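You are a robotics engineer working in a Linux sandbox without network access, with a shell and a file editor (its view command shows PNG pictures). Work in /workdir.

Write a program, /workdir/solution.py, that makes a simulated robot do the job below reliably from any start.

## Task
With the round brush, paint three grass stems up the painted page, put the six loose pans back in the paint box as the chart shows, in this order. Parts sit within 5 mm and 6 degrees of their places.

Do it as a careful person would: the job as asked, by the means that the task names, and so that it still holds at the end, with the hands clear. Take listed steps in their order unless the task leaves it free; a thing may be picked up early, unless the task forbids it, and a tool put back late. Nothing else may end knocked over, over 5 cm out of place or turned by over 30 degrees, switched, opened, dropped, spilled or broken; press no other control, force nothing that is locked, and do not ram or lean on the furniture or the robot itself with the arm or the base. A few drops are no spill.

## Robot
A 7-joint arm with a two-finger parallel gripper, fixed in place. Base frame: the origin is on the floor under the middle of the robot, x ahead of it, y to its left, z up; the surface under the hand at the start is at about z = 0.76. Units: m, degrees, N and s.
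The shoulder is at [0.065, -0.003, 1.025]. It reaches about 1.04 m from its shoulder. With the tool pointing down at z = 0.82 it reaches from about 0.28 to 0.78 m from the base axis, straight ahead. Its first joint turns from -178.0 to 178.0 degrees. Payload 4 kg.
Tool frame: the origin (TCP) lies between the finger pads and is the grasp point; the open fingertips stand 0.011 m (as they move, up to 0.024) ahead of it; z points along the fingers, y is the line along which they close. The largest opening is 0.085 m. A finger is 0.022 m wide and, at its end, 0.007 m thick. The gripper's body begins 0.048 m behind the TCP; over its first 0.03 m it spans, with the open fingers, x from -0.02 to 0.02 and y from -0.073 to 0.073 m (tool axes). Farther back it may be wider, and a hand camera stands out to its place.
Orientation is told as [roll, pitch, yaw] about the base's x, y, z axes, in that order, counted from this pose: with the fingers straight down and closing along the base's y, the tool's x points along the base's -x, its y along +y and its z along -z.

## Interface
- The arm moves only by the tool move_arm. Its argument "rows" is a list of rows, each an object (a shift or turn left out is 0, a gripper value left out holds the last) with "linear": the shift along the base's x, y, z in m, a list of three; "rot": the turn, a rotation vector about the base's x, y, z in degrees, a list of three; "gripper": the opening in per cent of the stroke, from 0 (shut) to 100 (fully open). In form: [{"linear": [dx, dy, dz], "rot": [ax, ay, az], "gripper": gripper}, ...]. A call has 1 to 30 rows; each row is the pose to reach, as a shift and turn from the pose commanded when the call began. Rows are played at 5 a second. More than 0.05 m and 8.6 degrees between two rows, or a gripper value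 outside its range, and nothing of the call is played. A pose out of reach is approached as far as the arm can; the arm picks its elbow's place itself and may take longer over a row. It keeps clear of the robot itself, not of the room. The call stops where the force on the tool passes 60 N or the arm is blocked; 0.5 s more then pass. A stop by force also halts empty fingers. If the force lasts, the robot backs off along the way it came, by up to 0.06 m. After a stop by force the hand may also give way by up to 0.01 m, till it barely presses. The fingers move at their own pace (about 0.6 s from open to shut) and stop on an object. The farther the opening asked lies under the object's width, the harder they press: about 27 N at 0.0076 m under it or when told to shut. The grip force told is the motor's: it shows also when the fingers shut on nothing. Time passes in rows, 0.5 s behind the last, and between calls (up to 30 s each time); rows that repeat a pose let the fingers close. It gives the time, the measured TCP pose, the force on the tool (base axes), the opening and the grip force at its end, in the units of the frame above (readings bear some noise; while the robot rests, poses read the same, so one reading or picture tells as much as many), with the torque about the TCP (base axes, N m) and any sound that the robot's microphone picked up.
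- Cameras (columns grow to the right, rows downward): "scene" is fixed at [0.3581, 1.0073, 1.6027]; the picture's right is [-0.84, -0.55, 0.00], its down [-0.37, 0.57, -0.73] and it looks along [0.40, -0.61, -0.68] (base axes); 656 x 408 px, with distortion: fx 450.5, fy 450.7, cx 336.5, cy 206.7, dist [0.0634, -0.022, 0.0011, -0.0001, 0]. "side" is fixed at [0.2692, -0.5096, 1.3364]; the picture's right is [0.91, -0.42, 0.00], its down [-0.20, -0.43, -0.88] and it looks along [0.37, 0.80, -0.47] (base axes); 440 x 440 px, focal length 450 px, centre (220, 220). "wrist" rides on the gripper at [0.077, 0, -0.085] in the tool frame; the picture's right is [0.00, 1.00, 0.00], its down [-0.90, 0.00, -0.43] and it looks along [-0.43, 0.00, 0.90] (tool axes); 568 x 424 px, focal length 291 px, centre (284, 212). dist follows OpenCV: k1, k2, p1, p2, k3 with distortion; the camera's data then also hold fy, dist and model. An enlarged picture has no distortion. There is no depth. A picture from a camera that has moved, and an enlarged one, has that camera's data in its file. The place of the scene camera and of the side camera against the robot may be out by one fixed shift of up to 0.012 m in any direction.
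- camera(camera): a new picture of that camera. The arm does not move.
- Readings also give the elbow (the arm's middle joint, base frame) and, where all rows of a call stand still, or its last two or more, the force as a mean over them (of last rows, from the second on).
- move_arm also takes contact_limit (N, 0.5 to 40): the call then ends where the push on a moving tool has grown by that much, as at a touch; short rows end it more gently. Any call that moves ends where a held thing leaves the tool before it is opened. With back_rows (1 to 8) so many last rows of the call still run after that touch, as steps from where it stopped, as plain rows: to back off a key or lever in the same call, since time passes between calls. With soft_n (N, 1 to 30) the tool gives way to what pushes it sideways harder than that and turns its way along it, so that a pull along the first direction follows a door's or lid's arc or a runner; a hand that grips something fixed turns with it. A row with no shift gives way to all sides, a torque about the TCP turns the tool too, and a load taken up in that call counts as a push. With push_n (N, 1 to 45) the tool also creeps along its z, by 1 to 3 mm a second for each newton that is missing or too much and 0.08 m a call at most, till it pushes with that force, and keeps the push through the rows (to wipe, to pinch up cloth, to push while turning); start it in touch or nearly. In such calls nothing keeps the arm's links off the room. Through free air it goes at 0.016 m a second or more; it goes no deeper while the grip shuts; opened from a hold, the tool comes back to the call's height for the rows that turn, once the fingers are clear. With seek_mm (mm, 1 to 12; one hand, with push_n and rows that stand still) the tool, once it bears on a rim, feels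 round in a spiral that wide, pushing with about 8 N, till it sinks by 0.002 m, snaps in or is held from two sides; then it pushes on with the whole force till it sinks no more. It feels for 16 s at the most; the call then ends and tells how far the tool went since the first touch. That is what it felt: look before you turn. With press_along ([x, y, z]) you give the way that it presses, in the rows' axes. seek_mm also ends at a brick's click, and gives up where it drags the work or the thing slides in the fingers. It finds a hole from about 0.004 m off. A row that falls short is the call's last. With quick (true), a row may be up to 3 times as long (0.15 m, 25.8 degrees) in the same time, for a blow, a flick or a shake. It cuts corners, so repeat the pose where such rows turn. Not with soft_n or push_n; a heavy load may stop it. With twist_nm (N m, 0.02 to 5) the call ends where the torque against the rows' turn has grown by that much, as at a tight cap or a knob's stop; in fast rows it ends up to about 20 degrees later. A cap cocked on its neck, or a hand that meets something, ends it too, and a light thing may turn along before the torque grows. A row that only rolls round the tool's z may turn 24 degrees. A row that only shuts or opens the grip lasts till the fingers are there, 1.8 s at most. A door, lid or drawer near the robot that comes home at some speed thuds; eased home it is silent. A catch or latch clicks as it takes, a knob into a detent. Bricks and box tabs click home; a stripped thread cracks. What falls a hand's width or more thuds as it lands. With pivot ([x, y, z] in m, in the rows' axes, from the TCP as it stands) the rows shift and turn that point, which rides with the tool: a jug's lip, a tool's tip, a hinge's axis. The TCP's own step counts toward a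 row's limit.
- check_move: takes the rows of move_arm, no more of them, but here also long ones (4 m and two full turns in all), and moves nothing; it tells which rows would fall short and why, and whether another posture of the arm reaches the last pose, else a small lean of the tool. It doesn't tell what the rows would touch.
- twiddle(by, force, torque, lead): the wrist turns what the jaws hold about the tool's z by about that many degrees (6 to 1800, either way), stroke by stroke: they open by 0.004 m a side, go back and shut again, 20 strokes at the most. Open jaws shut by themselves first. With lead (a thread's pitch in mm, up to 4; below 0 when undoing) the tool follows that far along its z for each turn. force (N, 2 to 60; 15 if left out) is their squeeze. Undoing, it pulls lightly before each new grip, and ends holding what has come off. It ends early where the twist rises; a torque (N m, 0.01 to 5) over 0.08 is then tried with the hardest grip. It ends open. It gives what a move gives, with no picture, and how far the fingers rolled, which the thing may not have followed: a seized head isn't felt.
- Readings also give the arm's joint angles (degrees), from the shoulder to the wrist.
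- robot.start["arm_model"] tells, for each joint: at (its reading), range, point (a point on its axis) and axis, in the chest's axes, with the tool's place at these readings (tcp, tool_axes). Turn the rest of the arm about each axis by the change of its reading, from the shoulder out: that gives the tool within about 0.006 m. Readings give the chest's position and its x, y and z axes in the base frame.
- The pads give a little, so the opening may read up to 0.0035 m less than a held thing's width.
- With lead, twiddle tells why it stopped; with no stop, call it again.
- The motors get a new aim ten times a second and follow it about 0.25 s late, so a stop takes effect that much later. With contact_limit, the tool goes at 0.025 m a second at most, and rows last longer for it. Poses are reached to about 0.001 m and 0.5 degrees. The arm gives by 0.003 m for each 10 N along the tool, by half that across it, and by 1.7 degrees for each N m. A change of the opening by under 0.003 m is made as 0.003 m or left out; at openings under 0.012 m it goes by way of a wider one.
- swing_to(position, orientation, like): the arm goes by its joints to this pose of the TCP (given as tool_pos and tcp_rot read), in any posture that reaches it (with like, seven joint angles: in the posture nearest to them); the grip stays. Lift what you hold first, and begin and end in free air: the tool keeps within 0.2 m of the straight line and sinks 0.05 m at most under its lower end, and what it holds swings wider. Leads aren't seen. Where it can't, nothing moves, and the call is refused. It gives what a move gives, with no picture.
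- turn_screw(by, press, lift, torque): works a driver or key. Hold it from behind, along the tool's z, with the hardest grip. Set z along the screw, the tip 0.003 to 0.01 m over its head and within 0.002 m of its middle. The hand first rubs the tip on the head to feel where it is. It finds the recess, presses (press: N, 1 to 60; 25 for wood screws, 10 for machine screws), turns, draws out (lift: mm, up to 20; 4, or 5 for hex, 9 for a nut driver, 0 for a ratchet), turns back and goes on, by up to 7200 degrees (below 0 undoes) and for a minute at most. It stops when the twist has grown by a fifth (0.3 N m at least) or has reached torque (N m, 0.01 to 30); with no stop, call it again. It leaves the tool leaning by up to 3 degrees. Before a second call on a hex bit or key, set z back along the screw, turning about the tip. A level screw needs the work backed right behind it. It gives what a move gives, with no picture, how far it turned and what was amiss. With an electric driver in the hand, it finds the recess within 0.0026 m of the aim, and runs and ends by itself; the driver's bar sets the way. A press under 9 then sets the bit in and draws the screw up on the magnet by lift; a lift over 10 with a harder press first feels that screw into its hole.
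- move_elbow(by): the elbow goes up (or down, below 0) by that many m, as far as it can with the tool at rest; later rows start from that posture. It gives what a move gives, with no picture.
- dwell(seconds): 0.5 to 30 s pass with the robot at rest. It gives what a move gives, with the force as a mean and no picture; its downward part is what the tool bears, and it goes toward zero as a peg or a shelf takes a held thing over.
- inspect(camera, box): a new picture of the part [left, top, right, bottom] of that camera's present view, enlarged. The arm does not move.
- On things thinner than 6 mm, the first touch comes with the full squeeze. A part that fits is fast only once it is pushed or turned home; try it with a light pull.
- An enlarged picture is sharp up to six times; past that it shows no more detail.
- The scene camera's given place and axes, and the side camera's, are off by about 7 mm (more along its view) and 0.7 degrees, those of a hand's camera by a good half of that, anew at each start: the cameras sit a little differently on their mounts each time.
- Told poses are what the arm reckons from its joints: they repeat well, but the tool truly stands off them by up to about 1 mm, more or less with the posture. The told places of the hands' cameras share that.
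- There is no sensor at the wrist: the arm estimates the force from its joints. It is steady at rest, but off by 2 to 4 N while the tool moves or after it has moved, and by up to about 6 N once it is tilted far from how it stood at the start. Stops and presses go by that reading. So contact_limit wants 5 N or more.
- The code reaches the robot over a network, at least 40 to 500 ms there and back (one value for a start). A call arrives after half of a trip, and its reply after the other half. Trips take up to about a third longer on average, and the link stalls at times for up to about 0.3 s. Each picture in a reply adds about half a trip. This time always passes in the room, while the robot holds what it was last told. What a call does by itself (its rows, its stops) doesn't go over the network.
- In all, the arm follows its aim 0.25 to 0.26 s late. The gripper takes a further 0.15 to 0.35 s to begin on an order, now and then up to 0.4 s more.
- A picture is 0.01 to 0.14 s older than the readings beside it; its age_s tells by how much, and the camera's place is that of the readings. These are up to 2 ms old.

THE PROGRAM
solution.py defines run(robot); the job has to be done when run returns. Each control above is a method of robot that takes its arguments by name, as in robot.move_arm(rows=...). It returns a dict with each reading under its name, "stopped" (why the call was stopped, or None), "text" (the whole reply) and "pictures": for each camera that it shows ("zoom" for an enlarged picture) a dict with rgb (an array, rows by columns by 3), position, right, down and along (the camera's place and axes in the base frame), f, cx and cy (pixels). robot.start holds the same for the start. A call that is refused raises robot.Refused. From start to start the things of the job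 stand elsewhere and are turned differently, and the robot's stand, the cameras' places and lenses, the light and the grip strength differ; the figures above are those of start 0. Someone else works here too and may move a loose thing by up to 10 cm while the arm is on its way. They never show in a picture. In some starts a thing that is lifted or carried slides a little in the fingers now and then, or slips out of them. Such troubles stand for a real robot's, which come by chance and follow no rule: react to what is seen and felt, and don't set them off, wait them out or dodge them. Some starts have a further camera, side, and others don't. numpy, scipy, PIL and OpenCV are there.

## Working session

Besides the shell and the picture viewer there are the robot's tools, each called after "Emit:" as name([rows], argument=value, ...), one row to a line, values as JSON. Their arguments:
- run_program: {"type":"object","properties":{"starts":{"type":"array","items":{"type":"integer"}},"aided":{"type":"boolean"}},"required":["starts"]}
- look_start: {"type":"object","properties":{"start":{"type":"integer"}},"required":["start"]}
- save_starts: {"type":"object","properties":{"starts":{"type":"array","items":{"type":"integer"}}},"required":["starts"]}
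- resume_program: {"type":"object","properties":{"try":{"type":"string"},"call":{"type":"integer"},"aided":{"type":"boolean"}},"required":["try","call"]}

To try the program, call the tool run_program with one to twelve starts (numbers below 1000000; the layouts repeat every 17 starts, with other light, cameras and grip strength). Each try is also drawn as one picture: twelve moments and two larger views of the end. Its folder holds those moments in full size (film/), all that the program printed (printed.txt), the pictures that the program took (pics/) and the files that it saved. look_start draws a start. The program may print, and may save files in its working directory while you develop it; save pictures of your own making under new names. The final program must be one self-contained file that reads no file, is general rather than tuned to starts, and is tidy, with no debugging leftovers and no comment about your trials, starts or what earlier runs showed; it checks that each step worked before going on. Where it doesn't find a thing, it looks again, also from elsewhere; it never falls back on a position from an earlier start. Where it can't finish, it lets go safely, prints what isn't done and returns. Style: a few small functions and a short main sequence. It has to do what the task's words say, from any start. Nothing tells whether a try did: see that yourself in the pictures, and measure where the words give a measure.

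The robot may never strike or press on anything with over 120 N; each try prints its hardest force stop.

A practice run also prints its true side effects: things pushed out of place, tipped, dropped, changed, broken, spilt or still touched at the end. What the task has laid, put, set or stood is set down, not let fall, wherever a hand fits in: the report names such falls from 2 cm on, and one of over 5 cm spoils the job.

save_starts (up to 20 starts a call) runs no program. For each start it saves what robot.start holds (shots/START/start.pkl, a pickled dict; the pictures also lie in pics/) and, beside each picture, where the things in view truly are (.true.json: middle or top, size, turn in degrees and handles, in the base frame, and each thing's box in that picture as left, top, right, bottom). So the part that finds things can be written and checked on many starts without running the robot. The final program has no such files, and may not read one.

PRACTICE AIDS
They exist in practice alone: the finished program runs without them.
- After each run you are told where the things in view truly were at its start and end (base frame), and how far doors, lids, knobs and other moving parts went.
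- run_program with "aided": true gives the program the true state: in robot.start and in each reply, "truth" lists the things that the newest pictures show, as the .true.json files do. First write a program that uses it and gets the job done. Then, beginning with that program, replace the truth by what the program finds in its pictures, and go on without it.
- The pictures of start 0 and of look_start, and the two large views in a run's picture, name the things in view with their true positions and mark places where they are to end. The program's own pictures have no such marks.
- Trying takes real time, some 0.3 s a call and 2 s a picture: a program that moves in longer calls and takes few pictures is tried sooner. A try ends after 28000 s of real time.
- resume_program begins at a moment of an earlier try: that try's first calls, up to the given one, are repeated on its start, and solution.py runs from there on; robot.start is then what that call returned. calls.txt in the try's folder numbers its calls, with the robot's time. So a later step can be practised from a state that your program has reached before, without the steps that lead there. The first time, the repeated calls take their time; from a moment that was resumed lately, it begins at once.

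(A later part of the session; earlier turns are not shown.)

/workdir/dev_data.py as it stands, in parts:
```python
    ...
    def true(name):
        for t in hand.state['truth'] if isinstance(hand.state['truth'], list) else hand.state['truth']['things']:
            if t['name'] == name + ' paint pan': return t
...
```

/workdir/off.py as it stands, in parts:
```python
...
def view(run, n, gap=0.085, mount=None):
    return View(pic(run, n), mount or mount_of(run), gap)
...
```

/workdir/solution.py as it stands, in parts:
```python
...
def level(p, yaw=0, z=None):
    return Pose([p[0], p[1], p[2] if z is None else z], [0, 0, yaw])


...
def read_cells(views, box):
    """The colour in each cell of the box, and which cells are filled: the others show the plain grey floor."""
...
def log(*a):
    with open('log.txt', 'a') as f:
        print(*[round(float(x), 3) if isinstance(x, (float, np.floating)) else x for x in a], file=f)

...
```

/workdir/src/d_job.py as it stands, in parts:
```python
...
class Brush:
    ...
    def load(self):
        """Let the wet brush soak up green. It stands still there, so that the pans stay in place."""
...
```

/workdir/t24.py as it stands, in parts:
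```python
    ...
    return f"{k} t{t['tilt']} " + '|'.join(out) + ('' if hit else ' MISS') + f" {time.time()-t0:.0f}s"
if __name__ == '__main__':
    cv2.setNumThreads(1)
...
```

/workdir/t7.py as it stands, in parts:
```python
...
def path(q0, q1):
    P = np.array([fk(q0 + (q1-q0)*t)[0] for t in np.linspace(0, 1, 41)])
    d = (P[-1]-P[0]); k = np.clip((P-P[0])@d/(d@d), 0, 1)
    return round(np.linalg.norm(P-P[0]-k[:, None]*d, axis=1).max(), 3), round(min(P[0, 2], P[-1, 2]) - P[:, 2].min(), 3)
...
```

```bash
cd /workdir && cat src/c_hand.py; cat src/z_dev.py; cat build.sh final.sh
```

```text
# ---------------------------------------------------------------- moving

class Hand:
    """The robot's tool, moved in straight lines from its measured pose."""

    def __init__(self, robot):
        self.robot, self.state, self.mount = robot, robot.start, Pose()

    @property
    def pose(self):
        return tool_pose(self.state['tool_pos'], self.state['tcp_rot'])

    @property
    def gap(self):
        return self.state['finger_gap']

    def call(self, control, **arguments):
        try:
            self.state = {**self.state, **control(**arguments)}
        except self.robot.Refused as refusal:
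            raise Trouble(refusal) from None

    def play(self, rows, **options):
        self.call(self.robot.move_arm, rows=rows, **options)
        return self.state['stopped']

    def move(self, goal, step=0.04, **options):
        """Go to the goal with `step` metres a row. Gives the reason if the move was stopped."""
        while True:
            shift = goal.p - self.pose.p
            turn = Rotation.from_matrix(goal.R @ self.pose.R.T).as_rotvec(degrees=True)
            count = int(max(np.linalg.norm(shift) / step, np.linalg.norm(turn) / 8)) + 1
            parts = np.arange(1, min(count, 30) + 1) / count
            stopped = self.play([{'linear': list(k * shift), 'rot': list(k * turn)} for k in parts], **options)
            stuck = np.linalg.norm(goal.p - self.pose.p) > np.linalg.norm(shift) * (1 - parts[-1] / 2) + 0.01
            if stopped or stuck or count <= 30:
                return stopped

    def go(self, goal, step=0.04, enough=0.005):
        stopped = self.move(goal, step)
        if stopped or np.linalg.norm(goal.p - self.pose.p) > enough:
            raise Trouble(stopped or 'a place is out of reach')

    def settle(self, goal):
        """Go to the goal and take out what is left of the error."""
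        self.go(goal, 0.015)
        for _ in range(4):
            if np.linalg.norm((goal.p - self.pose.p)[:2]) > 0.0004:
                self.go(goal)

    def feel_down(self, z, step=0.0005):
        """Sink gently to the height z. Tells whether the tool touched something on the way."""
        return bool(self.move(self.pose.up(z - self.pose.p[2]), step, contact_limit=5))

    def rise(self, z):
        if self.pose.p[2] < z - 0.002:
            self.move(self.pose.up(z - self.pose.p[2]), 0.02)

    def swing(self, goal, wrist):
        """Go by the joints, to the elbow-up posture whose last three joints are nearest to `wrist`."""
        rpy = Rotation.from_matrix((goal @ Pose(rpy=(0, 180, 0))).R).as_euler('xyz', degrees=True)
        bearing = np.degrees(np.arctan2(goal.p[1], goal.p[0]))
        with suppress(Trouble):
            self.call(self.robot.swing_to, position=list(goal.p), orientation=list(rpy),
                      like=[bearing, 45, 0, 70, *wrist])
        self.go(goal, enough=0.05)

    def grip(self, gap):
        self.play([{'gripper': min(100, gap / 0.00085)}] * 3)

    def leave(self):
        """Set down whatever is still held, and lift the hand clear."""
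        if 0.005 < self.gap < 0.05 and self.state['grip_force'] > 5:
            self.feel_down(TABLE + 0.02, 0.002)
            self.grip(self.gap + 0.015)
        self.rise(0.95)

    def look(self, around=None, size=0):
        """A picture of the wrist camera; with a pose and a size, enlarged on that rectangle."""
        if around is None:
            self.call(self.robot.camera, camera='wrist')
            return View(self.state['pictures']['wrist'], self.mount, self.gap)
        start = self.robot.start
        whole = View(start['pictures']['wrist'], self.mount, 0)
        whole.camera = self.pose @ tool_pose(start['tool_pos'], start['tcp_rot']).inv() @ whole.camera
        pixels = whole.pixels(around(lattice(size, np.asarray(size) / 2))).reshape(-1, 2)
        extent = whole.frame * np.clip((np.ptp(pixels, axis=0) / whole.frame).max(), 1 / 6, 1)
        corner = np.clip((pixels.min(0) + pixels.max(0) - extent) / 2, 0, whole.frame - extent)
        self.call(self.robot.inspect, camera='wrist', box=[int(x) for x in (*corner, *(corner + extent))])
        return View(self.state['pictures']['zoom'], self.mount, self.gap)

    def view_from(self, target, distance, tilt=20, yaw=180):
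        """Move so that the target lies in the middle of what the fingers leave free of the picture."""
        turned = tool_pose(target, (0, tilt, yaw))
        self.go(turned @ Pose(-CAMERA - distance * np.array([-0.2, 0, 0.98])), enough=np.inf)




np.set_printoptions(precision=4, suppress=True, linewidth=200)
def log(*a):
    with open('log.txt', 'a') as f:
        print(*[round(float(x), 3) if isinstance(x, (float, np.floating)) else x for x in a], file=f)

_play = Hand.play
def play(self, rows, **o):
    r = _play(self, rows, **o)
    L = self.state
    log('  ~', L['t'], L['tool_pos'], L['tcp_rot'], 'F', L['force'], 'gap', L['finger_gap'], 'q', [round(q) for q in L['joint angles']], (r or '')[:60].replace('the force on the tool changed', 'TOUCH'), 'SHORT' if 'reach' in L['text'] else '', L.get('sound') or '')
    return r
Hand.play = play

_look = Hand.look
def look(self, *a, **k):
    p = self.pose.p
    v = _look(self, *a, **k)
    log('  ~ look', self.state['t'], ((self.pose.p - p) * 1000).round(1))
    return v
Hand.look = look
#!/bin/bash
cd /workdir
cat src/a_head.py src/b_see.py src/c_hand.py src/d_job.py src/z_dev.py "$@" > solution.py
python -c "import solution"
#!/bin/bash
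cd /workdir
cat src/a_head.py src/b_see.py src/c_hand.py src/d_job.py | grep -v '^ *log(' > solution.py
python -c "import solution"; python -m pyflakes solution.py 2>/dev/null; awk 'length>120{print FILENAME": "FNR": "length}' solution.py; wc -l solution.py
```

```bash
cd /workdir && cat src/d_job.py
```

```text
# ---------------------------------------------------------------- finding the things

class Desk:
    """Where the things stand, and which colour belongs in which empty cell."""

    def __init__(self, hand):
        hand.rise(1.0)
        hand.grip(0.085)
        hand.swing(tool_pose([0.66, 0.22, 1.14], (0, 25, 180)), (0, 70, -20))
        self.survey = [hand.look()]
        self.box = self.search(hand, 'paint box', 0.6, lambda view: spot_box(view, (0.7, 0.2)))
        self.study_box(hand)
        self.page = self.search(hand, 'painted page', 0.5, lambda view: spot_page(
            view, level((0.7, 0.3, PAPER)), 0.35, range(-24, 25, 2), 0.002))
        self.jar = self.search(hand, 'water jar', 0.6, lambda view: spot_jar(view, (0.75, 0.2), 0.45))
        self.study_jar(hand)
        self.study_chart(hand)
        self.study_page(hand)

    def search(self, hand, name, enough, spot):
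        """Spot a thing in the pictures from high up, taking more from other places where needed."""
        places = [(0.72, 0.2), (0.6, 0.4), (0.6, 0.0), (0.78, 0.0), (0.72, 0.42)]
        for k, place in enumerate(places):
            if k == len(self.survey):
                hand.view_from([*place, TABLE], 0.48)
                self.survey.append(hand.look())
            pose, score = spot(self.survey[k])
            log(name, k, pose.p, pose.yaw, score)
            if score > enough:
                return pose
        raise Trouble(f'the {name} was not found')

    def study_box(self, hand):
        views = []
        for tilt, yaw in (5, 180), (30, 180), (22, 240):
            hand.view_from(self.box.p, 0.29, tilt, self.box.yaw + yaw)
            views.append(hand.look(self.box, BOX))
        hand.mount, self.box = calibrate(views, self.box)
        for view in views + self.survey:
            view.camera = view.camera @ hand.mount
        self.colours, self.filled = read_cells(views + self.survey, self.box)
        greenness = np.where(self.filled, self.colours @ [-2, 1, -1], -1)
        self.green = cell_pose(self.box, np.unravel_index(greenness.argmax(), greenness.shape))
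        log('box', self.box.p, self.box.yaw, 'green', self.green.p)

    def check_box(self, hand):
        """Look at the box anew, in case it has been pushed."""
        hand.view_from(self.box.p, 0.32, 10, self.box.yaw + 180)
        view = hand.look()
        box, score = spot_box(view, self.box.p)
        box = spot_rims(view, box)[0]
        log('check box', self.box.inv()(box.p) * 1000, box.yaw - self.box.yaw, score)
        if score > 0.6 and (np.linalg.norm(box.p - self.box.p) > 0.004 or abs(box.yaw - self.box.yaw) > 2):
            self.box = box

    def study_jar(self, hand):
        hand.view_from(self.jar.p, 0.40, 35)
        jar, score = spot_jar(hand.look(), self.jar.p, 0.05)
        log('jar', jar.p, score)
        if score > 0.6:
            self.jar = jar

    def study_chart(self, hand):
        for bearing in 20, 35, 5, -15:
            hand.move(Pose(rpy=(0, 0, bearing)) @ tool_pose([0.83, 0, 1.26], (0, 60, 180)))
            self.chart, score = read_chart(hand.look(), self.colours, self.filled)
            log('chart', score)
            if score > 0.85:
                return
        raise Trouble('the chart was not found')

    def study_page(self, hand):
        for tilt in 30, 35, 20:
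            hand.view_from(self.page([0, PAGE[1] / 2, 0]), 0.33, tilt, self.page.yaw + 265)
            page, score = spot_page(hand.look(), self.page, 0.08, np.arange(-3, 3.1, 0.5), 0.001)
            log('page', page.p, page.yaw, score)
            shift, self.page = np.linalg.norm(page.p - self.page.p), page
            if score > 0.5 and shift < 0.03:
                return
        raise Trouble('the painted page does not show clearly')

    def ground(self, point):
        """The height of what lies under a point."""
        if footprint(self.box, BOX)(point):
            return PAN_TOPS
        return PAPER if footprint(self.page, PAGE + 0.03)(point) else TABLE


# ---------------------------------------------------------------- painting

def facing_out(towards, reach, z, tilt):
    """A pose of the tool that lies in the arm's own plane."""
    bearing = np.degrees(np.arctan2(towards[1], towards[0] - SHOULDER[0]))
    return level(SHOULDER, bearing, 0) @ tool_pose([reach, 0, z], (0, tilt, 180))


def bend_wrist(hand, desk, *tilts):
    """Over the box, go through poses from which the wrist can bend either way."""
    hand.rise(0.92)
    for tilt in tilts:
        hand.go(facing_out(desk.box.p, 0.58 + 0.002 * tilt, 0.975, tilt), enough=0.05)


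def find_brush(hand, desk, places):
    """Look for the brush round the given places, and then further off."""
    for shift, distance in ((0, 0, 0), 0.33), ((-0.06, -0.06, 0), 0.45), ((0.06, 0, 0), 0.45):
        for near in places:
            hand.view_from(near + shift, distance, 15, 195)
            view = hand.look()
            brush, score = spot_brush(view, level(near, z=PAPER + BRUSH_RADIUS), 0.18, range(0, 180, 4), 0.002)
            log('brush', brush.p, brush.yaw, score)
            if score > 0.7:
                ground = max(desk.ground(point) for point in brush([[-0.03, 0, 0], [0, 0, 0], [0.03, 0, 0]]))
                brush.p = cast(view.camera, view.camera.inv()(brush.p), ground + BRUSH_RADIUS)
                view = hand.look(brush, [0.24, 0.08])
                found = [spot_brush(view, brush, 0.03, np.arange(-3, 3.1, 0.5) + way, 0.0007) for way in (0, 180)]
                log('  ', [(b.p, b.yaw, s) for b, s in found])
                return max(found, key=lambda pair: pair[1])[0]
    raise Trouble('the round brush was not found')


def holds_brush(hand):
    return 0.006 < hand.gap < 0.015


class Brush:
    """The round brush: taken by its belly, held upright and moved by its tip."""

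    def __init__(self, hand, desk):
        self.hand, self.desk, self.swivel = hand, desk, 0
        self.places, self.rest, self.blank = [desk.page([-PAGE[0] / 2, 0, 0])], None, {}

    def take(self):
        hand = self.hand
        brush = find_brush(hand, self.desk, self.places)
        self.places.insert(0, brush.p)
        hand.swing(brush @ Pose([-0.09, 0, 0.14]) @ BRUSH_GRIP, (-20, 65, (brush.yaw - 20) % 360 - 180))
        hand.go(brush @ Pose([-0.01, 0, 0.06]) @ BRUSH_GRIP, enough=0.03)
        brush, score = spot_brush(hand.look(), brush, 0.02, np.arange(-4, 4.1, 0.5), 0.0007)
        log('brush again', brush.p, brush.yaw, score)
        if score < 0.7:
            raise Trouble('the brush is no longer where it was')
        self.rest, self.swivel = self.rest or brush, 0
        hand.grip(0.03)
        hand.go((brush @ BRUSH_GRIP).up(0.015))
        hand.feel_down((brush @ BRUSH_GRIP).p[2], 0.002)
        hand.grip(0)
        hand.rise(0.92)
        if not holds_brush(hand):
            raise Trouble('the brush could not be picked up')
        bend_wrist(hand, self.desk, 20, 73)

    def go(self, tip, facing=15, step=0.04):
        self.hand.go(Pose(tip, (0, 93, facing + 180)) @ held_tip(self.swivel).inv(), step)

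    def check(self):
        """See how the brush sits in the fingers, over the bare table between the box and the jar."""
        hand = self.hand
        self.go([*(self.desk.jar.p + self.desk.green.p)[:2] / 2, OVER_JARS])
        self.swivel = brush_swivel(hand.look(hand.pose @ held_tip(0) @ Pose(rpy=(0, 90, 0)), [0.08, 0.02]), hand.pose)
        if abs(self.swivel) > 15:
            raise Trouble('the brush has turned in the fingers')

    def touch(self, point, facing=15):
        """Set the tip down on a point; gives the height at which it met something."""
        self.go(point + [0, 0, 0.045], facing)
        self.go(point + [0, 0, 0.016], facing, 0.01)
        if not self.hand.feel_down(self.hand.pose.p[2] - 0.03):
            raise Trouble('the brush met nothing')
        z = (self.hand.pose @ held_tip(self.swivel)).p[2]
        log('touch', z - point[2])
        return z

    def rinse(self):
        """Swish the brush in the jar."""
        x, y, _ = self.desk.jar.p
        self.go([*self.desk.green.p[:2], OVER_JARS])
        self.check()
        self.go([x, y, OVER_JARS])
        self.go([x, y, WATER - 0.014], step=0.015)
        self.hand.play([{'linear': [0, 0.008 * np.sin(k * np.pi / 4), 0]} for k in range(1, 17)])
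        self.go([x, y, OVER_JARS], step=0.02)
        self.check()

    def load(self):
        """Let the wet brush soak up green. It stands still there, so that the pans stay in place."""
        x, y, _ = self.desk.green.p
        self.rinse()
        self.go([x, y, OVER_JARS])
        self.touch(np.array([x, y, PAINT]))
        self.hand.call(self.hand.robot.dwell, seconds=12)
        self.hand.rise(self.hand.pose.p[2] + 0.05)

    def stroke(self, lane):
        """Draw a stem up the page; gives the share of it that shows afterwards."""
        line = self.desk.page @ Pose([STEM_FOOT + (STEM - PAGE[0]) / 2, lane, 0])
        foot, head, watch = line([[-STEM / 2, 0, 0], [STEM / 2, 0, 0], [-0.08 - STEM / 2, -0.13, 0.05]])
        self.go(watch, 70)
        blank = self.blank.setdefault(lane, self.hand.look(line, [STEM + 0.02, 0.04]))
        press = [0, 0, self.touch(foot, 75) - PAPER - 0.0014]
        self.go(foot + press, 75)
        self.go(head + press, 75, 0.006)
        self.hand.rise(self.hand.pose.p[2] + 0.04)
        self.go(watch, 70)
        share = painted_share(blank, self.hand.look(line, [STEM + 0.02, 0.04]), line)
        log('stem', share)
        return share

    def put_back(self):
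        """Lay the brush where it lay at first; if it has left the fingers, note where."""
        hand = self.hand
        held, here = holds_brush(hand), hand.pose
        bend_wrist(hand, self.desk, *([73, 20] if here.R[2, 2] > -0.7 else [20]))
        if held:
            lying = self.rest @ Pose([BRUSH_LENGTH / 2, 0, 0]) @ held_tip(self.swivel).inv()
            hand.go(lying @ Pose([0.07, 0, -0.12]), enough=0.05)
            hand.go(lying.up(0.03))
            hand.feel_down(lying.p[2], 0.001)
            hand.grip(0.03)
            hand.rise(0.92)
        else:
            self.places.insert(0, level(here.p, z=PAPER).p)
        hand.grip(0.085)


def paint_stems(hand, desk):
    """Paint a stem in each lane, going over faint ones again. Gives what is left undone."""
    brush, lanes, last = Brush(hand, desk), list(LANES), ''
    for _ in range(9):
        try:
            if not holds_brush(hand):
                brush.take()
            if not lanes:
                brush.rinse()
                brush.put_back()
                return []
            brush.load()
            if brush.stroke(lanes[0]) > 0.8:
                lanes.pop(0)
        except Trouble as trouble:
            log('TROUBLE', trouble)
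            last = f' ({trouble})'
            with suppress(Trouble):
                brush.put_back()
    if holds_brush(hand):
        brush.put_back()
    return [f'{len(lanes)} stems are not painted{last}' if lanes else f'the brush may not be back{last}']


# ---------------------------------------------------------------- putting the pans back

def pans_on_table(hand, desk, near, distance):
    hand.view_from(near, distance, 0)
    in_box = footprint(desk.box, BOX + 0.01)
    return loose_pans(hand.look(), level(near, z=TABLE + PAN[2]), [0.2, 0.4], lambda points: ~in_box(points))


def pans_near(hand, desk, near, colour):
    near = level(near, z=PAN_TOPS)
    hand.view_from(near.p, 0.23, 10, desk.box.yaw + 180)
    return pans_like(hand.look(near, [0.18, 0.18]), near.p, 0.075, colour)


def sort_pans(hand, desk):
    """Which loose pan belongs in which empty cell, as {cell: (pose, colour)}."""
    cells, pans = [tuple(cell) for cell in np.argwhere(~desk.filled)], []
    for offset in (-0.21, 0), (-0.26, 0.18), (-0.26, -0.18), (-0.12, -0.2), (-0.12, 0.2):
        pans += [new for new in pans_on_table(hand, desk, desk.box([*offset, 0]), 0.38)
                 if all(np.linalg.norm(new[0].p - pan.p) > 0.02 for pan, _ in pans)]
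        if len(pans) >= len(cells):
            break
    gaps = np.array([[colour_gap(desk.chart[cell], colour) for _, colour in pans] for cell in cells])
    log(gaps.round())
    return {cells[i]: pans[j] for i, j in zip(*linear_sum_assignment(gaps))}


def on_floor(pan):
    """Whether a pan stands on the floor of the box."""
    return abs(pan.p[2] - PAN_TOPS) < 0.004 and pan.tilt < 9


def holds_pan(hand):
    return abs(hand.gap - PAN[1]) < 0.003


def clear_of(tool, floors):
    """The tool's pose, moved up or down till its two fingertips just clear their floors."""
    tips = tool([FINGER_CORNER + [0, side * PAN[1] / 2, 0] for side in (1, -1)])
    return tool.up((np.asarray(floors) + 0.0007 - tips[:, 2]).max())


def free_place(view, desk, cell):
    """The middle of the room that the pans round a cell leave."""
    place, sides = cell_pose(desk.box, cell), ([], [])
    for axis, way in (0, 1), (0, -1), (1, 1), (1, -1):
        other = np.array(cell) - way * np.eye(2, dtype=int)[axis]
        if 0 <= other[axis] < desk.filled.shape[axis] and desk.filled[tuple(other)]:
            pan, share = fit_pan(view, cell_pose(desk.box, other))
            log('    ', axis, way, (place.inv()(pan.p)[:2] * 1000).round(1), round(pan.yaw, 1), round(share, 2))
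            if share > 0.5:
                sides[axis].append(place.inv()(pan.p)[axis] - way * PITCH[axis])
    if not any(sides):
        raise Trouble('the box is no longer where it was')
    return place @ Pose([(sides[0] or [0])[-1], np.mean(sides[1] or 0), 0])


class Pan:
    """A loose pan on its way to its cell. `pose` is where its top is thought to be."""

    def __init__(self, hand, desk, cell, loose):
        self.hand, self.desk, self.cell = hand, desk, cell
        self.pose, self.colour = loose[cell]
        self.others = [colour for other, (_, colour) in loose.items() if other != cell]
        self.spot = self.last_seen = self.pose
        self.grip, self.dropped = None, False

    def is_it(self, pose, colour):
        """Whether a pan that is seen is this one, and not a like one that stands in its own cell."""
        taken = (footprint(cell_pose(self.desk.box, cell), PITCH) for cell in np.argwhere(self.desk.filled))
        if on_floor(pose) and any(covers(pose.p) for covers in taken):
            return False
        return colour_gap(self.colour, colour) < min([SAME_COLOUR] + [colour_gap(c, colour) for c in self.others])

    def sightings(self):
        """Look round the pan's last places, then over the table, then over the box."""
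        hand, desk = self.hand, self.desk
        yield from pans_near(hand, desk, self.pose.p, self.colour)
        yield from pans_on_table(hand, desk, self.spot.p, 0.30)
        yield from pans_near(hand, desk, self.last_seen.p, self.colour)
        for y in 0.12, -0.12:
            yield from pans_on_table(hand, desk, desk.box([-0.25, y, 0]), 0.38)
        for x, y in (-0.13, 0.05), (-0.13, -0.05), (0.04, 0.05), (0.04, -0.05):
            yield from pans_near(hand, desk, desk.box([x, y, 0]), self.colour)

    def shows_at(self, guess):
        """Hover over a place and measure how the pan lies there, if it does."""
        hand = self.hand
        hand.go((level(guess.p, guess.yaw) @ PAN_GRIP).up(0.04))
        hand.grip(0.056)
        view = hand.look(level(guess.p, guess.yaw), [0.05, 0.07])
        pose, share = (fit_lying if self.dropped or self.hemmed_in(guess) else fit_pan)(view, guess)
        log('pan', pose.p, pose.yaw, pose.tilt, share, colour_gap(self.colour, paint_colour(view, pose)))
        if share < 0.6 or not self.is_it(pose, paint_colour(view, pose)):
            return False
        self.pose = self.last_seen = pose
        return True

    def find(self):
        likely = (pose for pose, colour in self.sightings() if self.is_it(pose, colour))
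        return self.shows_at(self.pose) or any(map(self.shows_at, likely))

    def hemmed_in(self, pose):
        """Whether the box leaves no room for the fingers at the ends of a pan there."""
        return footprint(self.desk.box, BOX + 0.006)(pose(lattice([0.024, 0.072], 0.012))).any()

    def is_home(self):
        off = cell_pose(self.desk.box, self.cell).inv() @ self.pose
        return on_floor(self.pose) and np.linalg.norm(off.p[:2] - [0.001, 0]) < 0.0035 and abs(off.yaw) < 4.5

    def lift_out(self):
        """Take the pan from inside its hollow, where nothing is in the way, and set it on the table."""
        hand = self.hand
        while self.hemmed_in(self.spot):
            self.spot = Pose([-0.02, 0, 0]) @ self.spot
        dip = max(0, np.degrees(np.arcsin(-self.pose.R[2, 0])))
        corner = tool_pose([-0.009 + dip / 6000, 0, -0.003], (0, 22 + dip, 180))
        tool = self.pose @ corner @ Pose(-NARROW_CORNER)
        hand.grip(0.018)
        hand.go(tool.up(0.01), 0.02)
        hand.feel_down(tool.p[2], 0.001)
        hand.grip(0.033)
        grip = self.pose.inv() @ hand.pose
        hand.rise(hand.pose.p[2] + max(0.015, BOX_RIM + 0.028 - self.pose.p[2]))
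        hand.go(level(self.spot.p, self.spot.yaw, BOX_RIM + 0.028) @ grip, 0.03)
        hand.go((self.spot @ grip).up(0.01), 0.02)
        hand.feel_down((self.spot @ grip).p[2], 0.001)
        hand.grip(0.018)
        hand.rise(hand.pose.p[2] + 0.03)
        self.pose, self.dropped = self.spot, False

    def take(self):
        """Grip the pan by the top of its ends and lift it."""
        hand, self.spot = self.hand, level(self.pose.p, self.pose.yaw, TABLE + PAN[2])
        hand.go((self.spot @ PAN_GRIP).up(0.008), 0.02)
        hand.feel_down((self.spot @ PAN_GRIP).p[2], 0.002)
        log('take', ((self.spot @ PAN_GRIP).inv() @ hand.pose).p * 1000)
        hand.grip(PAN[1] - 0.008)
        self.grip = self.spot.inv() @ hand.pose
        hand.rise(hand.pose.p[2] + BOX_RIM + 0.017 - self.spot.p[2])
        if not holds_pan(hand):
            raise Trouble('a pan could not be picked up')

    def see_grip(self):
        """See how the held pan sits in the fingers now."""
        hand = self.hand
        guess = hand.pose @ self.grip.inv()
        pose, share = fit_pan(hand.look(guess, [0.045, 0.06]), guess, HELD)
        log('held', ((off := PAN_GRIP @ hand.pose.inv() @ pose).p * 1000).round(2), Rotation.from_matrix(off.R).as_euler('xyz', degrees=True).round(1), share)
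        if share < 0.5 or not holds_pan(hand):
            raise Trouble('a pan slipped in the fingers')
        self.pose, self.grip = pose, pose.inv() @ hand.pose

    def seat(self):
        """Dip the held pan's far edge into its cell, push the column together with it, then lower it."""
        hand, place = self.hand, cell_pose(self.desk.box, self.cell)
        hand.go(place @ Pose([-0.065, 0, 0.023]) @ self.grip, 0.03)
        place = free_place(hand.look(place, [0.085, 0.145]), self.desk, self.cell)
        wall = {0: 1, COLUMNS - 1: -1}.get(self.cell[1], 0)
        floors = [BOX_RIM if wall == side else PAN_TOPS for side in (-1, 1)]
        dip = np.clip(190 * (REACH - np.linalg.norm((place.p - SHOULDER)[:2])), 0, 12)
        turn = Pose(rpy=(7 * wall, dip, 0))
        near_edge = turn([-PAN[0] / 2, -wall * PAN[1] / 2, 0])[2]

        def tool(x, y, height):
            """The tool's pose that holds the pan's near bottom edge that high over the tops of the others."""
            return place @ Pose([x, y, height - near_edge]) @ turn @ Pose([0, 0, PAN[2]]) @ self.grip

        for x, y in np.array([(1.6, 0), (2.2, 0), (2.2, -0.9), (2.2, 0.9), (2.7, -1.6), (2.7, 1.6)]) / 1000:
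            hand.go(tool(-0.0025, y, 0.012))
            self.see_grip()
            hand.settle(tool(-0.0025, y, 0.0075))
            hand.feel_down(tool(-0.0025, y, 0.0012).p[2])
            log('dip', bool(hand.state['stopped']), (hand.pose.p - tool(-0.0025, y, 0.0012).p) * 1000)
            if hand.pose.p[2] < tool(0, y, 0.0035).p[2]:
                hand.move(tool(x, y, 0.0012), 0.001)
                low = clear_of(tool(x, y, 0), floors)
                wanted = low @ self.grip.inv()
                hand.move(low, 0.0005, contact_limit=6)
                self.see_grip()
                miss = wanted.inv() @ self.pose
                log('in', (hand.pose.p - low.p) * 1000, miss.p * 1000, miss.tilt)
                if miss.p[2] < 0.0022 and miss.tilt < 4:
                    hand.grip(PAN[1] + 0.005)
                    hand.rise(hand.pose.p[2] + 0.022)
                    self.pose = place
                    return
            hand.rise(hand.pose.p[2] + 0.01)
        raise Trouble('a pan does not go into its cell')

    def let_go(self):
        """Set the pan back on the table if it is still held; else note where it left the hand."""
        hand = self.hand
        hand.rise(hand.pose.p[2] + 0.02)
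        if holds_pan(hand) and not hand.move((self.spot @ PAN_GRIP).up(0.035), 0.03):
            hand.feel_down((self.spot @ PAN_GRIP).p[2], 0.001)
            hand.grip(0.056)
            self.pose = self.spot
        else:
            hand.grip(0.018)
            self.pose, self.dropped = level(hand.pose(FINGER_CORNER), hand.pose.yaw, BOX_RIM), True
        hand.rise(0.84)

    def put_back(self):
        """Bring the pan into its cell from wherever it lies, until it is seen to sit there."""
        for _ in range(9):
            try:
                if not self.find():
                    return False
                if self.is_home():
                    return True
                if self.dropped or self.hemmed_in(self.pose):
                    self.lift_out()
                else:
                    self.take()
                    self.seat()
            except Trouble:
                log('TROUBLE', __import__('sys').exc_info()[1])
                self.let_go()
                self.desk.check_box(self.hand)
        return False


def put_pans_back(hand, desk):
    """Fill the near gaps first, each from its far end. Gives what is left undone."""
    bend_wrist(hand, desk, 20)
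    loose = sort_pans(hand, desk)
    for cell in sorted(loose, key=lambda cell: (-desk.filled[:cell[0], cell[1]].sum(), cell[1], cell[0])):
        log('cell', *cell)
        desk.filled[cell] = Pan(hand, desk, cell, loose).put_back()
    return [f'the pan of row {row + 1}, column {column + 1} is not in' for row, column in np.argwhere(~desk.filled)]


def run(robot):
    hand, undone = Hand(robot), []
    try:
        desk = Desk(hand)
        undone += paint_stems(hand, desk)
        undone += put_pans_back(hand, desk)
    except Trouble as trouble:
        undone.append(f'the job was broken off ({trouble})')
    hand.leave()
    print('Not done: ' + '; '.join(undone) if undone else 'Done.')
```

```bash
cd /workdir && cat off.py chk.py; ls runs | tail -30; ls runs/028_start53 runs/028_start53/pics | head -60; grep -v '~' runs/028_start53/log.txt | head -80
```

```text
import json, re, cv2, numpy as np, glob
from solution import *
def mount_of(run):
    for l in open(f'runs/{run}/log.txt' if glob.glob(f'runs/{run}/log.txt') else f'runs/{run}/printed.txt'):
        if l.startswith('mount'):
            x = np.array([float(v) for v in re.findall(r'-?\d+\.?\d*', l.split(']')[0])]); return Pose(x[:3]/1000, x[3:6])
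def pic(run, n):
    f = glob.glob(f'runs/{run}/pics/{n:03d}_[zw]*.png')[0]
    p = json.load(open(f[:-3]+'json')); p['rgb'] = cv2.imread(f)[:, :, ::-1].copy(); return p
def view(run, n, gap=0.085, mount=None):
    return View(pic(run, n), mount or mount_of(run), gap)
def px(v, P): return v.centre + v.f*v.rays(np.asarray(P))
def draw(v, poses, size=HOLLOW, col=(255,0,255)):
    im = np.ascontiguousarray(np.clip(v.rgb*230,0,255).astype(np.uint8)[:,:,::-1])
    for p in poses:
        c = px(v, p(np.array([[1,1,0],[1,-1,0],[-1,-1,0],[-1,1,0]])*np.append(size/2,0)))-0.5
        cv2.polylines(im, [np.round(c*16).astype(np.int32)], True, col, 1, cv2.LINE_AA, 4)
    return im
def profile(v, pose):
    """position of edges on each side, mm from the middle"""
    out=[]
    for n in ([1,0,0],[-1,0,0],[0,1,0],[0,-1,0]):
        n=np.array(n); t=abs(n[[1,0,2]]); half=(HOLLOW/2)@abs(n[:2]); oth=(HOLLOW/2)@t[:2]
        d=np.arange(half-0.003,half+0.003,0.00002)
        pts=pose(np.linspace(-.7,.7,20)[:,None,None]*oth*t+d[None,:,None]*n)
        pr=np.median(paleness(v.colours(pts)),0); s=gaussian_filter1d(pr,8,order=1)
        out.append((round(d[s.argmax()]*1000,2), round(d[s.argmin()]*1000,2)))
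    return out
def truth0(s, name):
    for cam in ('scene','side','wrist'):
        for f in glob.glob(f'shots/{s%17}/pics/000_{cam}.true.json'):
            for t in json.load(open(f))['things']:
                if t['name']==name: return t
def page_truth(s):
    t=truth0(s,'painted page'); a=-np.array(t['axis']); a=a*np.sign(a[0]); return level(t['centre'], np.degrees(np.arctan2(a[1],a[0])), PAPER)
import sys, re, numpy as np
"""paste-free check: reads log for summary"""
for d in sys.argv[1:]:
    L = [l.rstrip() for l in open(d + '/log.txt') if '~' not in l[:4]]
    print(d, open(d + '/printed.txt').read().strip()[-200:], '| dips', sum(l.startswith('dip') for l in L), 'takes', sum(l.startswith('take') for l in L), '| stems', [l[5:] for l in L if l.startswith('stem')], [l[:70] for l in L if 'TROUBLE' in l or 'DROP' in l])
019_start14
019_start15
019_start16
019_start17
020_start13
020_start14
020_start16
021_start11
021_start14
021_start16
022_start11
022_start14
022_start2
022_start5
023_start2
024_start11
024_start14
024_start2
024_start5
025_start11
025_start14
025_start2
026_start17
026_start2
027_start17
027_start2
028_start34
028_start53
028_start72
028_start91
runs/028_start53:
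calls.txt
film
film.png
log.txt
pics
printed.txt
solution.py

runs/028_start53/pics:
000_scene.json
000_scene.png
000_side.json
000_side.png
000_wrist.json
000_wrist.png
005_wrist.json
005_wrist.png
007_zoom.json
007_zoom.png
009_zoom.json
009_zoom.png
012_zoom.json
012_zoom.png
015_wrist.json
015_wrist.png
017_wrist.json
017_wrist.png
020_wrist.json
020_wrist.png
022_wrist.json
022_wrist.png
023_zoom.json
023_zoom.png
028_wrist.json
028_wrist.png
041_zoom.json
041_zoom.png
049_zoom.json
049_zoom.png
061_zoom.json
061_zoom.png
073_zoom.json
073_zoom.png
077_zoom.json
077_zoom.png
084_zoom.json
084_zoom.png
095_zoom.json
095_zoom.png
106_zoom.json
106_zoom.png
109_zoom.json
109_zoom.png
116_zoom.json
116_zoom.png
126_zoom.json
126_zoom.png
135_zoom.json
135_zoom.png
paint box 0 [0.6464 0.2257 0.773 ] -6.0 0.804
mount [-0.8   0.8  -8.14 -0.14 -0.28  0.06 -6.23  3.14  0.68] 76 [0.1286 0.9261 0.    ]
floor [0.03 0.06 0.08 0.08 0.09 0.1  0.28 0.35 0.37] [(2, 2), (3, 2), (5, 1), (1, 0), (6, 1), (2, 0), (7, 3), (3, 3), (2, 3)]
box [0.6405 0.2295 0.773 ] -5.32 green [0.6832 0.2481 0.773 ]
painted page 0 [0.6721 0.5002 0.769 ] -4.0 0.636
water jar 0 [0.852 0.068 0.806] 0.0 0.883
jar [0.855 0.065 0.806] 0.882
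chart 0.979
page [0.6581 0.5013 0.769 ] -4.5 0.801
brush [0.5194 0.51   0.775 ] 84.0 0.88
   [(array([0.5193, 0.51  , 0.775 ]), np.float64(85.0), np.float32(0.89023745)), (array([0.5188, 0.5037, 0.775 ]), np.float64(-95.0), np.float32(0.84538484))]
brush again [0.5193 0.5093 0.775 ] 85.0 0.912
swivel 1.0 0.0 0.941
swivel 0.5 0.0 0.946
touch -0.0
touch 0.0
stem 1.0
swivel 2.5 0.0 0.972
swivel 1.5 0.081 0.943
touch 0.003
touch 0.003
stem 1.0
swivel 2.75 0.0 0.958
swivel 3.5 0.0 0.944
touch 0.006
touch 0.007
stem 1.0
swivel 4.5 0.0 0.972
swivel 6.0 0.059 0.965
[[  7.  56.  69.  21. 159. 130.]
 [ 23.  75.  89.  13. 139. 150.]
 [ 85.  51.  20. 104. 116.  46.]
 [100.  62.  33. 119. 100.  31.]
 [ 47.  34.  24.  66. 155.  84.]
 [ 36.  27.  32.  55. 164.  92.]]
cell 5 1
pan [0.4579 0.2597 0.77  ] 105.076 0.0 0.893 5.339
take [-0.1335  0.1908 -0.1259]
     0 1 [27.1  1.7] -5.2 0.89
     1 1 [-0.  44.6] -5.2 1.0
     1 -1 [  0.2 -44.4] -5.3 0.96
held [-1.14  0.51 -0.52] [-0.2  1.5  0.1] 0.857
dip False [-0.1917  0.0632 -0.8846]
held [-1.07  0.5  -0.7 ] [-0.2  1.9  0.1] 0.821
in [ 0.6259 -0.1566  0.5859] [ 0.6964 -0.1231  0.5271] 0.12
pan [0.6043 0.2548 0.7731] -5.641 2.677 0.929 5.764
cell 6 1
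pan [0.4731 0.0544 0.77  ] 88.486 0.0 0.929 2.025
take [ 0.5051 -0.6582  0.1321]
     0 1 [28.6 -0.3] -5.2 0.96
     0 -1 [-27.    1.6] -5.0 1.0
     1 1 [-0.1 46.8] -5.3 0.96
     1 -1 [  0.2 -44.1] -5.0 1.0
held [-1.31 -0.33 -4.41] [-0.   3.9 -0. ] 0.929
dip False [ 0.0345 -0.9499  1.2351]
held [-1.61  0.36 -3.65] [ 0.  -9.2 -0.1] 0.893
in [0.2522 1.1303 0.3846] [-0.3413  1.8711  1.1389] 13.003
held [-1.27  0.34 -3.77] [ 0.1 -9.6 -0.3] 0.929
dip False [-0.7432 -0.4264  0.7889]
held [-0.46  0.52 -3.65] [-0.1 -4.1 -0.1] 0.75
in [-0.323   0.5094  1.3113] [0.2791 0.6266 1.1717] 5.269
held [-1.31  0.47 -3.93] [ -0.  -10.8  -0.2] 0.857
dip False [-0.2003 -0.5156  0.5492]
held [ -4.28   2.22 -15.02] [-0.4  2.7  0.2] 0.714
in [0.0199 0.5202 1.317 ] [-5.1839  2.3676 -9.0733] 13.284
held [ -4.55   2.6  -15.34] [-0.4  2.  -0. ] 0.75
dip False [0.0405 0.1901 0.3026]
held [ -4.02   3.47 -16.43] [ -0.4 -17.    0.6] 0.39
TROUBLE a pan slipped in the fingers
check box [2.0117 0.9762 0.    ] -0.68 0.783
pan [0.5822 0.2587 0.7779] -5.247 28.246 0.893 2.695
pan [0.4712 0.057  0.77  ] 87.867 0.0 0.964 9.61
take [-0.0359 -0.2562 -0.41  ]
     0 1 [26.5  2.2] -4.6 0.34
     0 -1 [-26.3   2.1] -5.1 1.0
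     1 1 [ 0.7 47.3] -5.3 0.96
     1 -1 [  1.  -43.6] -5.0 1.0
held [-0.58  0.14 -1.4 ] [ 0.1  1.3 -0.1] 0.893
dip False [ 0.0073 -0.252  -0.3501]
held [-0.32  0.53 -1.26] [ 0.1  1.3 -0. ] 0.929
```

```bash
cd /workdir && cat runs/028_start53/calls.txt | head -30 | cut -c1-200; python - <<'E'
import cv2, json, glob, numpy as np
ims=[]
for r in ['028_start53','028_start72','028_start34','028_start91']:
    for f in sorted(glob.glob(f'runs/{r}/pics/*_wrist.json')):
        p=json.load(open(f))
        if p['position'][2]>1.25 and abs(p['along'][2])<0.75:
            print(f,p['position'],p['along']); ims.append(cv2.imread(f[:-4]+'png')); break
cv2.imwrite('m.png',np.vstack([np.hstack(ims[:2]),np.hstack(ims[2:4])]))
E
python - <<'E'
import json,glob
for s in range(17):
    for cam in ('scene','side','wrist'):
        for f in glob.glob(f'/workdir/shots/{s}/pics/000_{cam}.true.json'):
            for t in json.load(open(f))['things']:
                if 'chart' in t['name']: print(s,cam,t)
E
```

```text
1 1.2 s move_arm
2 8.4 s swing_to
3 9.2 s move_arm
4 9.2 s camera
5 11.6 s move_arm
6 11.7 s inspect
7 13.2 s move_arm
8 13.3 s inspect
9 15.6 s move_arm
10 15.7 s inspect
11 29.8 s move_arm
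12 29.8 s camera
13 32.0 s move_arm
14 32.1 s camera
15 38.7 s move_arm
16 38.8 s camera
17 41.5 s move_arm
18 41.6 s camera
19 42.5 s inspect
20 46.9 s swing_to
21 47.7 s move_arm
22 48.9 s move_arm
23 48.9 s camera
24 51.0 s move_arm
25 52.0 s move_arm
26 54.2 s move_arm
27 55.8 s move_arm
28 57.7 s move_arm
29 61.7 s move_arm
30 64.0 s move_armTraceback (most recent call last):
  File "<stdin>", line 8, in <module>
    return _nx.concatenate(arrs, 1, dtype=dtype, casting=casting)
           ~~~~~~~~~~~~~~~^^^^^^^^^^^^^^^^^^^^^^^^^^^^^^^^^^^^^^^
ValueError: need at least one array to concatenate
```

View /workdir/m.png

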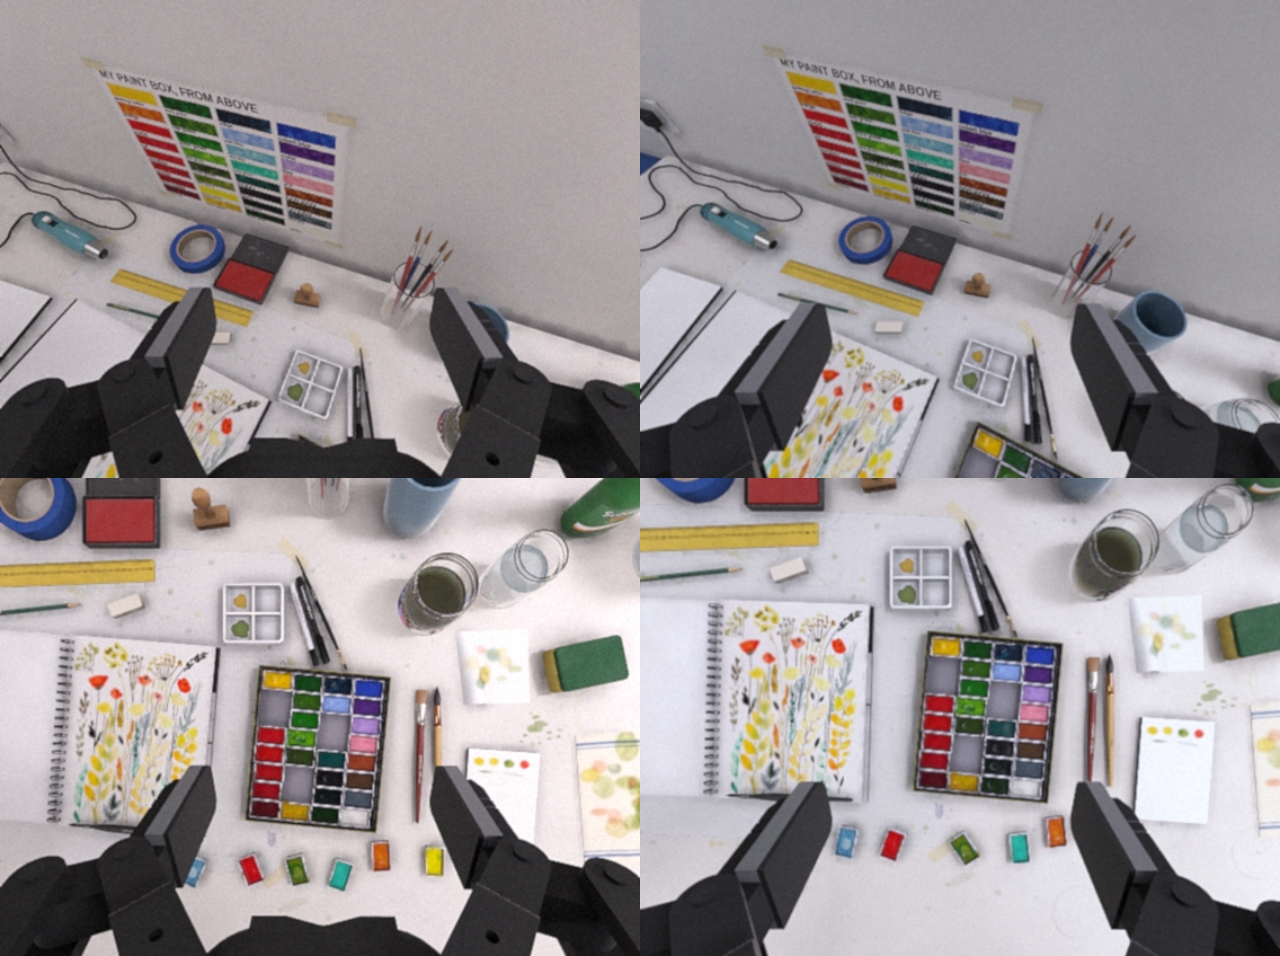

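```bash
cd /workdir && cat > t25.py <<'E'
from off import *
import sys, os
def chart_views(run):
    out=[]
    for f in sorted(glob.glob(f'runs/{run}/pics/*_wrist.json')):
        p=json.load(open(f))
        out.append((int(os.path.basename(f)[:3]), np.round(p['position'],2), np.round(p['along'],2)))
    return out
for r in ['028_start53','028_start72']:
    print(chart_views(r)[:7])
E
python t25.py; cat runs/028_start53/pics/017_wrist.json; cat shots/0/pics/000_scene.true.json | head -c 1500
```

```text
[(0, array([0.06, 0.44, 1.13]), array([ 0.43,  0.  , -0.9 ])), (5, array([0.69, 0.22, 1.25]), array([-0.,  0., -1.])), (15, array([0.69, 0.07, 1.17]), array([ 0.16, -0.  , -0.99])), (17, array([0.75, 0.27, 1.37]), array([ 0.53,  0.19, -0.83])), (20, array([0.66, 0.5 , 1.08]), array([ 0.01,  0.08, -1.  ])), (22, array([0.49, 0.51, 1.1 ]), array([-0.17, -0.05, -0.98])), (28, array([0.51, 0.41, 0.91]), array([ 0.06,  0.71, -0.7 ]))]
[(0, array([ 0.46, -0.07,  1.08]), array([ 0.43,  0.  , -0.9 ])), (6, array([0.69, 0.22, 1.25]), array([-0.01,  0.  , -1.  ])), (16, array([0.74, 0.02, 1.17]), array([ 0.16,  0.  , -0.99])), (18, array([0.75, 0.27, 1.37]), array([ 0.53,  0.19, -0.82])), (21, array([0.72, 0.46, 1.08]), array([ 0.01,  0.08, -1.  ])), (23, array([0.55, 0.46, 1.1 ]), array([-0.17, -0.05, -0.98])), (29, array([0.57, 0.36, 0.91]), array([ 0.03,  0.71, -0.7 ]))]
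{"position": [0.7473, 0.2734, 1.3678], "right": [0.3413, -0.94, 0.0016], "down": [-0.7759, -0.2827, -0.564], "along": [0.5305, 0.1913, -0.8258], "f": 291.4, "cx": 284.0, "cy": 212.0, "age_s": 0.089}{"time_s": 0.0, "things": [{"name": "round brush", "centre": [0.621, 0.456, 0.775], "size": [0.182, 0.012, 0.012], "yaw": 92.0, "tilt": 1, "foot_top_z": [0.767, 0.782], "box": [353, 269, 392, 327]}, {"name": "painted page", "centre": [0.759, 0.466, 0.769], "handles": [[0.653, 0.359, 0.769]], "moves": "turns", "axis": [-1.0, -0.04, 0.0], "pivot": [0.754, 0.576, 0.766], "now": -0.0, "shut_open": [0.0, 180.0], "box": [241, 225, 394, 340]}, {"name": "orange paint pan", "centre": [0.573, 0.05, 0.765], "size": [0.044, 0.027, 0.01], "yaw": 12.0, "tilt": 0, "foot_top_z": [0.76, 0.77], "box": [454, 199, 472, 211]}, {"name": "scarlet paint pan", "centre": [0.548, 0.296, 0.765], "size": [0.044, 0.027, 0.01], "yaw": -12.0, "tilt": 0, "foot_top_z": [0.76, 0.77], "box": [423, 258, 444, 276]}, {"name": "olive green paint pan", "centre": [0.566, 0.225, 0.765], "size": [0.044, 0.027, 0.01], "yaw": -17.0, "tilt": 0, "foot_top_z": [0.76, 0.77], "box": [429, 237, 449, 254]}, {"name": "lemon yellow paint pan", "centre": [0.545, -0.017, 0.765], "size": [0.044, 0.027, 0.01], "yaw": 3.0, "tilt": 0, "foot_top_z": [0.76, 0.77], "box": [473, 188, 491, 201]}, {"name": "sky blue paint pan", "centre": [0.547, 0.358, 0.765], "size": [0.044, 0.027, 0.01], "yaw": -24.0, "tilt": 0, "foot_top_z": [0.76, 0.77], "box": [412, 275, 433, 295]}, {"name": "mint green paint pan", "centre": [0.581, 0.135, 0.765], "size": [0.044, 0.027, 0.01], "yaw": -4.0, "tilt": 0, "foot_top_z": [0.76, 0.77], "box": [437, 214, 458, 22
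```

```bash
cd /workdir && cat > t26.py <<'E'
from off import *
import sys, os, pickle
import solution
solution.log=lambda *a:None
def nums(s): return [float(v) for v in re.findall(r'-?\d+\.?\d*(?:e-?\d+)?', s)]
def load(run):
    lg=f'runs/{run}/log.txt' if os.path.exists(f'runs/{run}/log.txt') else f'runs/{run}/printed.txt'
    L=open(lg).read().splitlines()
    b=[l for l in L if l.startswith('box [')]
    if not b: return
    x=nums(b[0]); box=level(x[:3],x[3])
    fs=sorted(glob.glob(f'runs/{run}/pics/*_[zw]*.json'))
    ns=[(int(os.path.basename(f)[:3]), 'zoom' in f, json.load(open(f))) for f in fs]
    z=[n for n,iz,p in ns if iz][:3]
    sv=[n for n,iz,p in ns if not iz and n>0][:1]
    ch=[n for n,iz,p in ns if not iz and p['position'][2]>1.3 and p['along'][0]>0.4]
    if not ch or len(z)<3: return
    views=[view(run,n) for n in z+sv]
    colours,filled=read_cells(views,box)
    return dict(run=run,box=box,colours=colours,filled=filled,chart=view(run,ch[0]),ns=ns)
if __name__=='__main__':
    D=[]
    for r in sorted(os.listdir('runs')):
        try: d=load(r)
        except Exception as e: d=None; print(r,'err',repr(e)[:80])
        if d: D.append(d)
    print(len(D),[d['run'] for d in D])
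    seen={}
    for d in D: seen[d['run'].split('start')[1]]=d
    pickle.dump(list(seen.values()),open('v/charts.pkl','wb'))
    print(list(seen))
E
python t26.py
```

```text
011_start0 err IndexError('list index out of range')
011_start1 err IndexError('list index out of range')
011_start10 err IndexError('list index out of range')
011_start13 err IndexError('list index out of range')
011_start14 err IndexError('list index out of range')
011_start16 err IndexError('list index out of range')
011_start3 err IndexError('list index out of range')
011_start5 err IndexError('list index out of range')
011_start8 err IndexError('list index out of range')
48 ['012_start0', '013_start0', '014_start0', '016_start0', '016_start1', '016_start10', '016_start11', '016_start2', '016_start3', '016_start4', '016_start5', '016_start6', '016_start8', '016_start9', '017_start1', '018_start1', '019_start12', '019_start13', '019_start14', '019_start15', '019_start16', '019_start17', '020_start13', '020_start14', '020_start16', '021_start11', '021_start14', '021_start16', '022_start11', '022_start14', '022_start2', '022_start5', '023_start2', '024_start11', '024_start14', '024_start2', '024_start5', '025_start11', '025_start14', '025_start2', '026_start17', '026_start2', '027_start17', '027_start2', '028_start34', '028_start53', '028_start72', '028_start91']
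['0', '1', '10', '11', '2', '3', '4', '5', '6', '8', '9', '12', '13', '14', '15', '16', '17', '34', '53', '72', '91']
```

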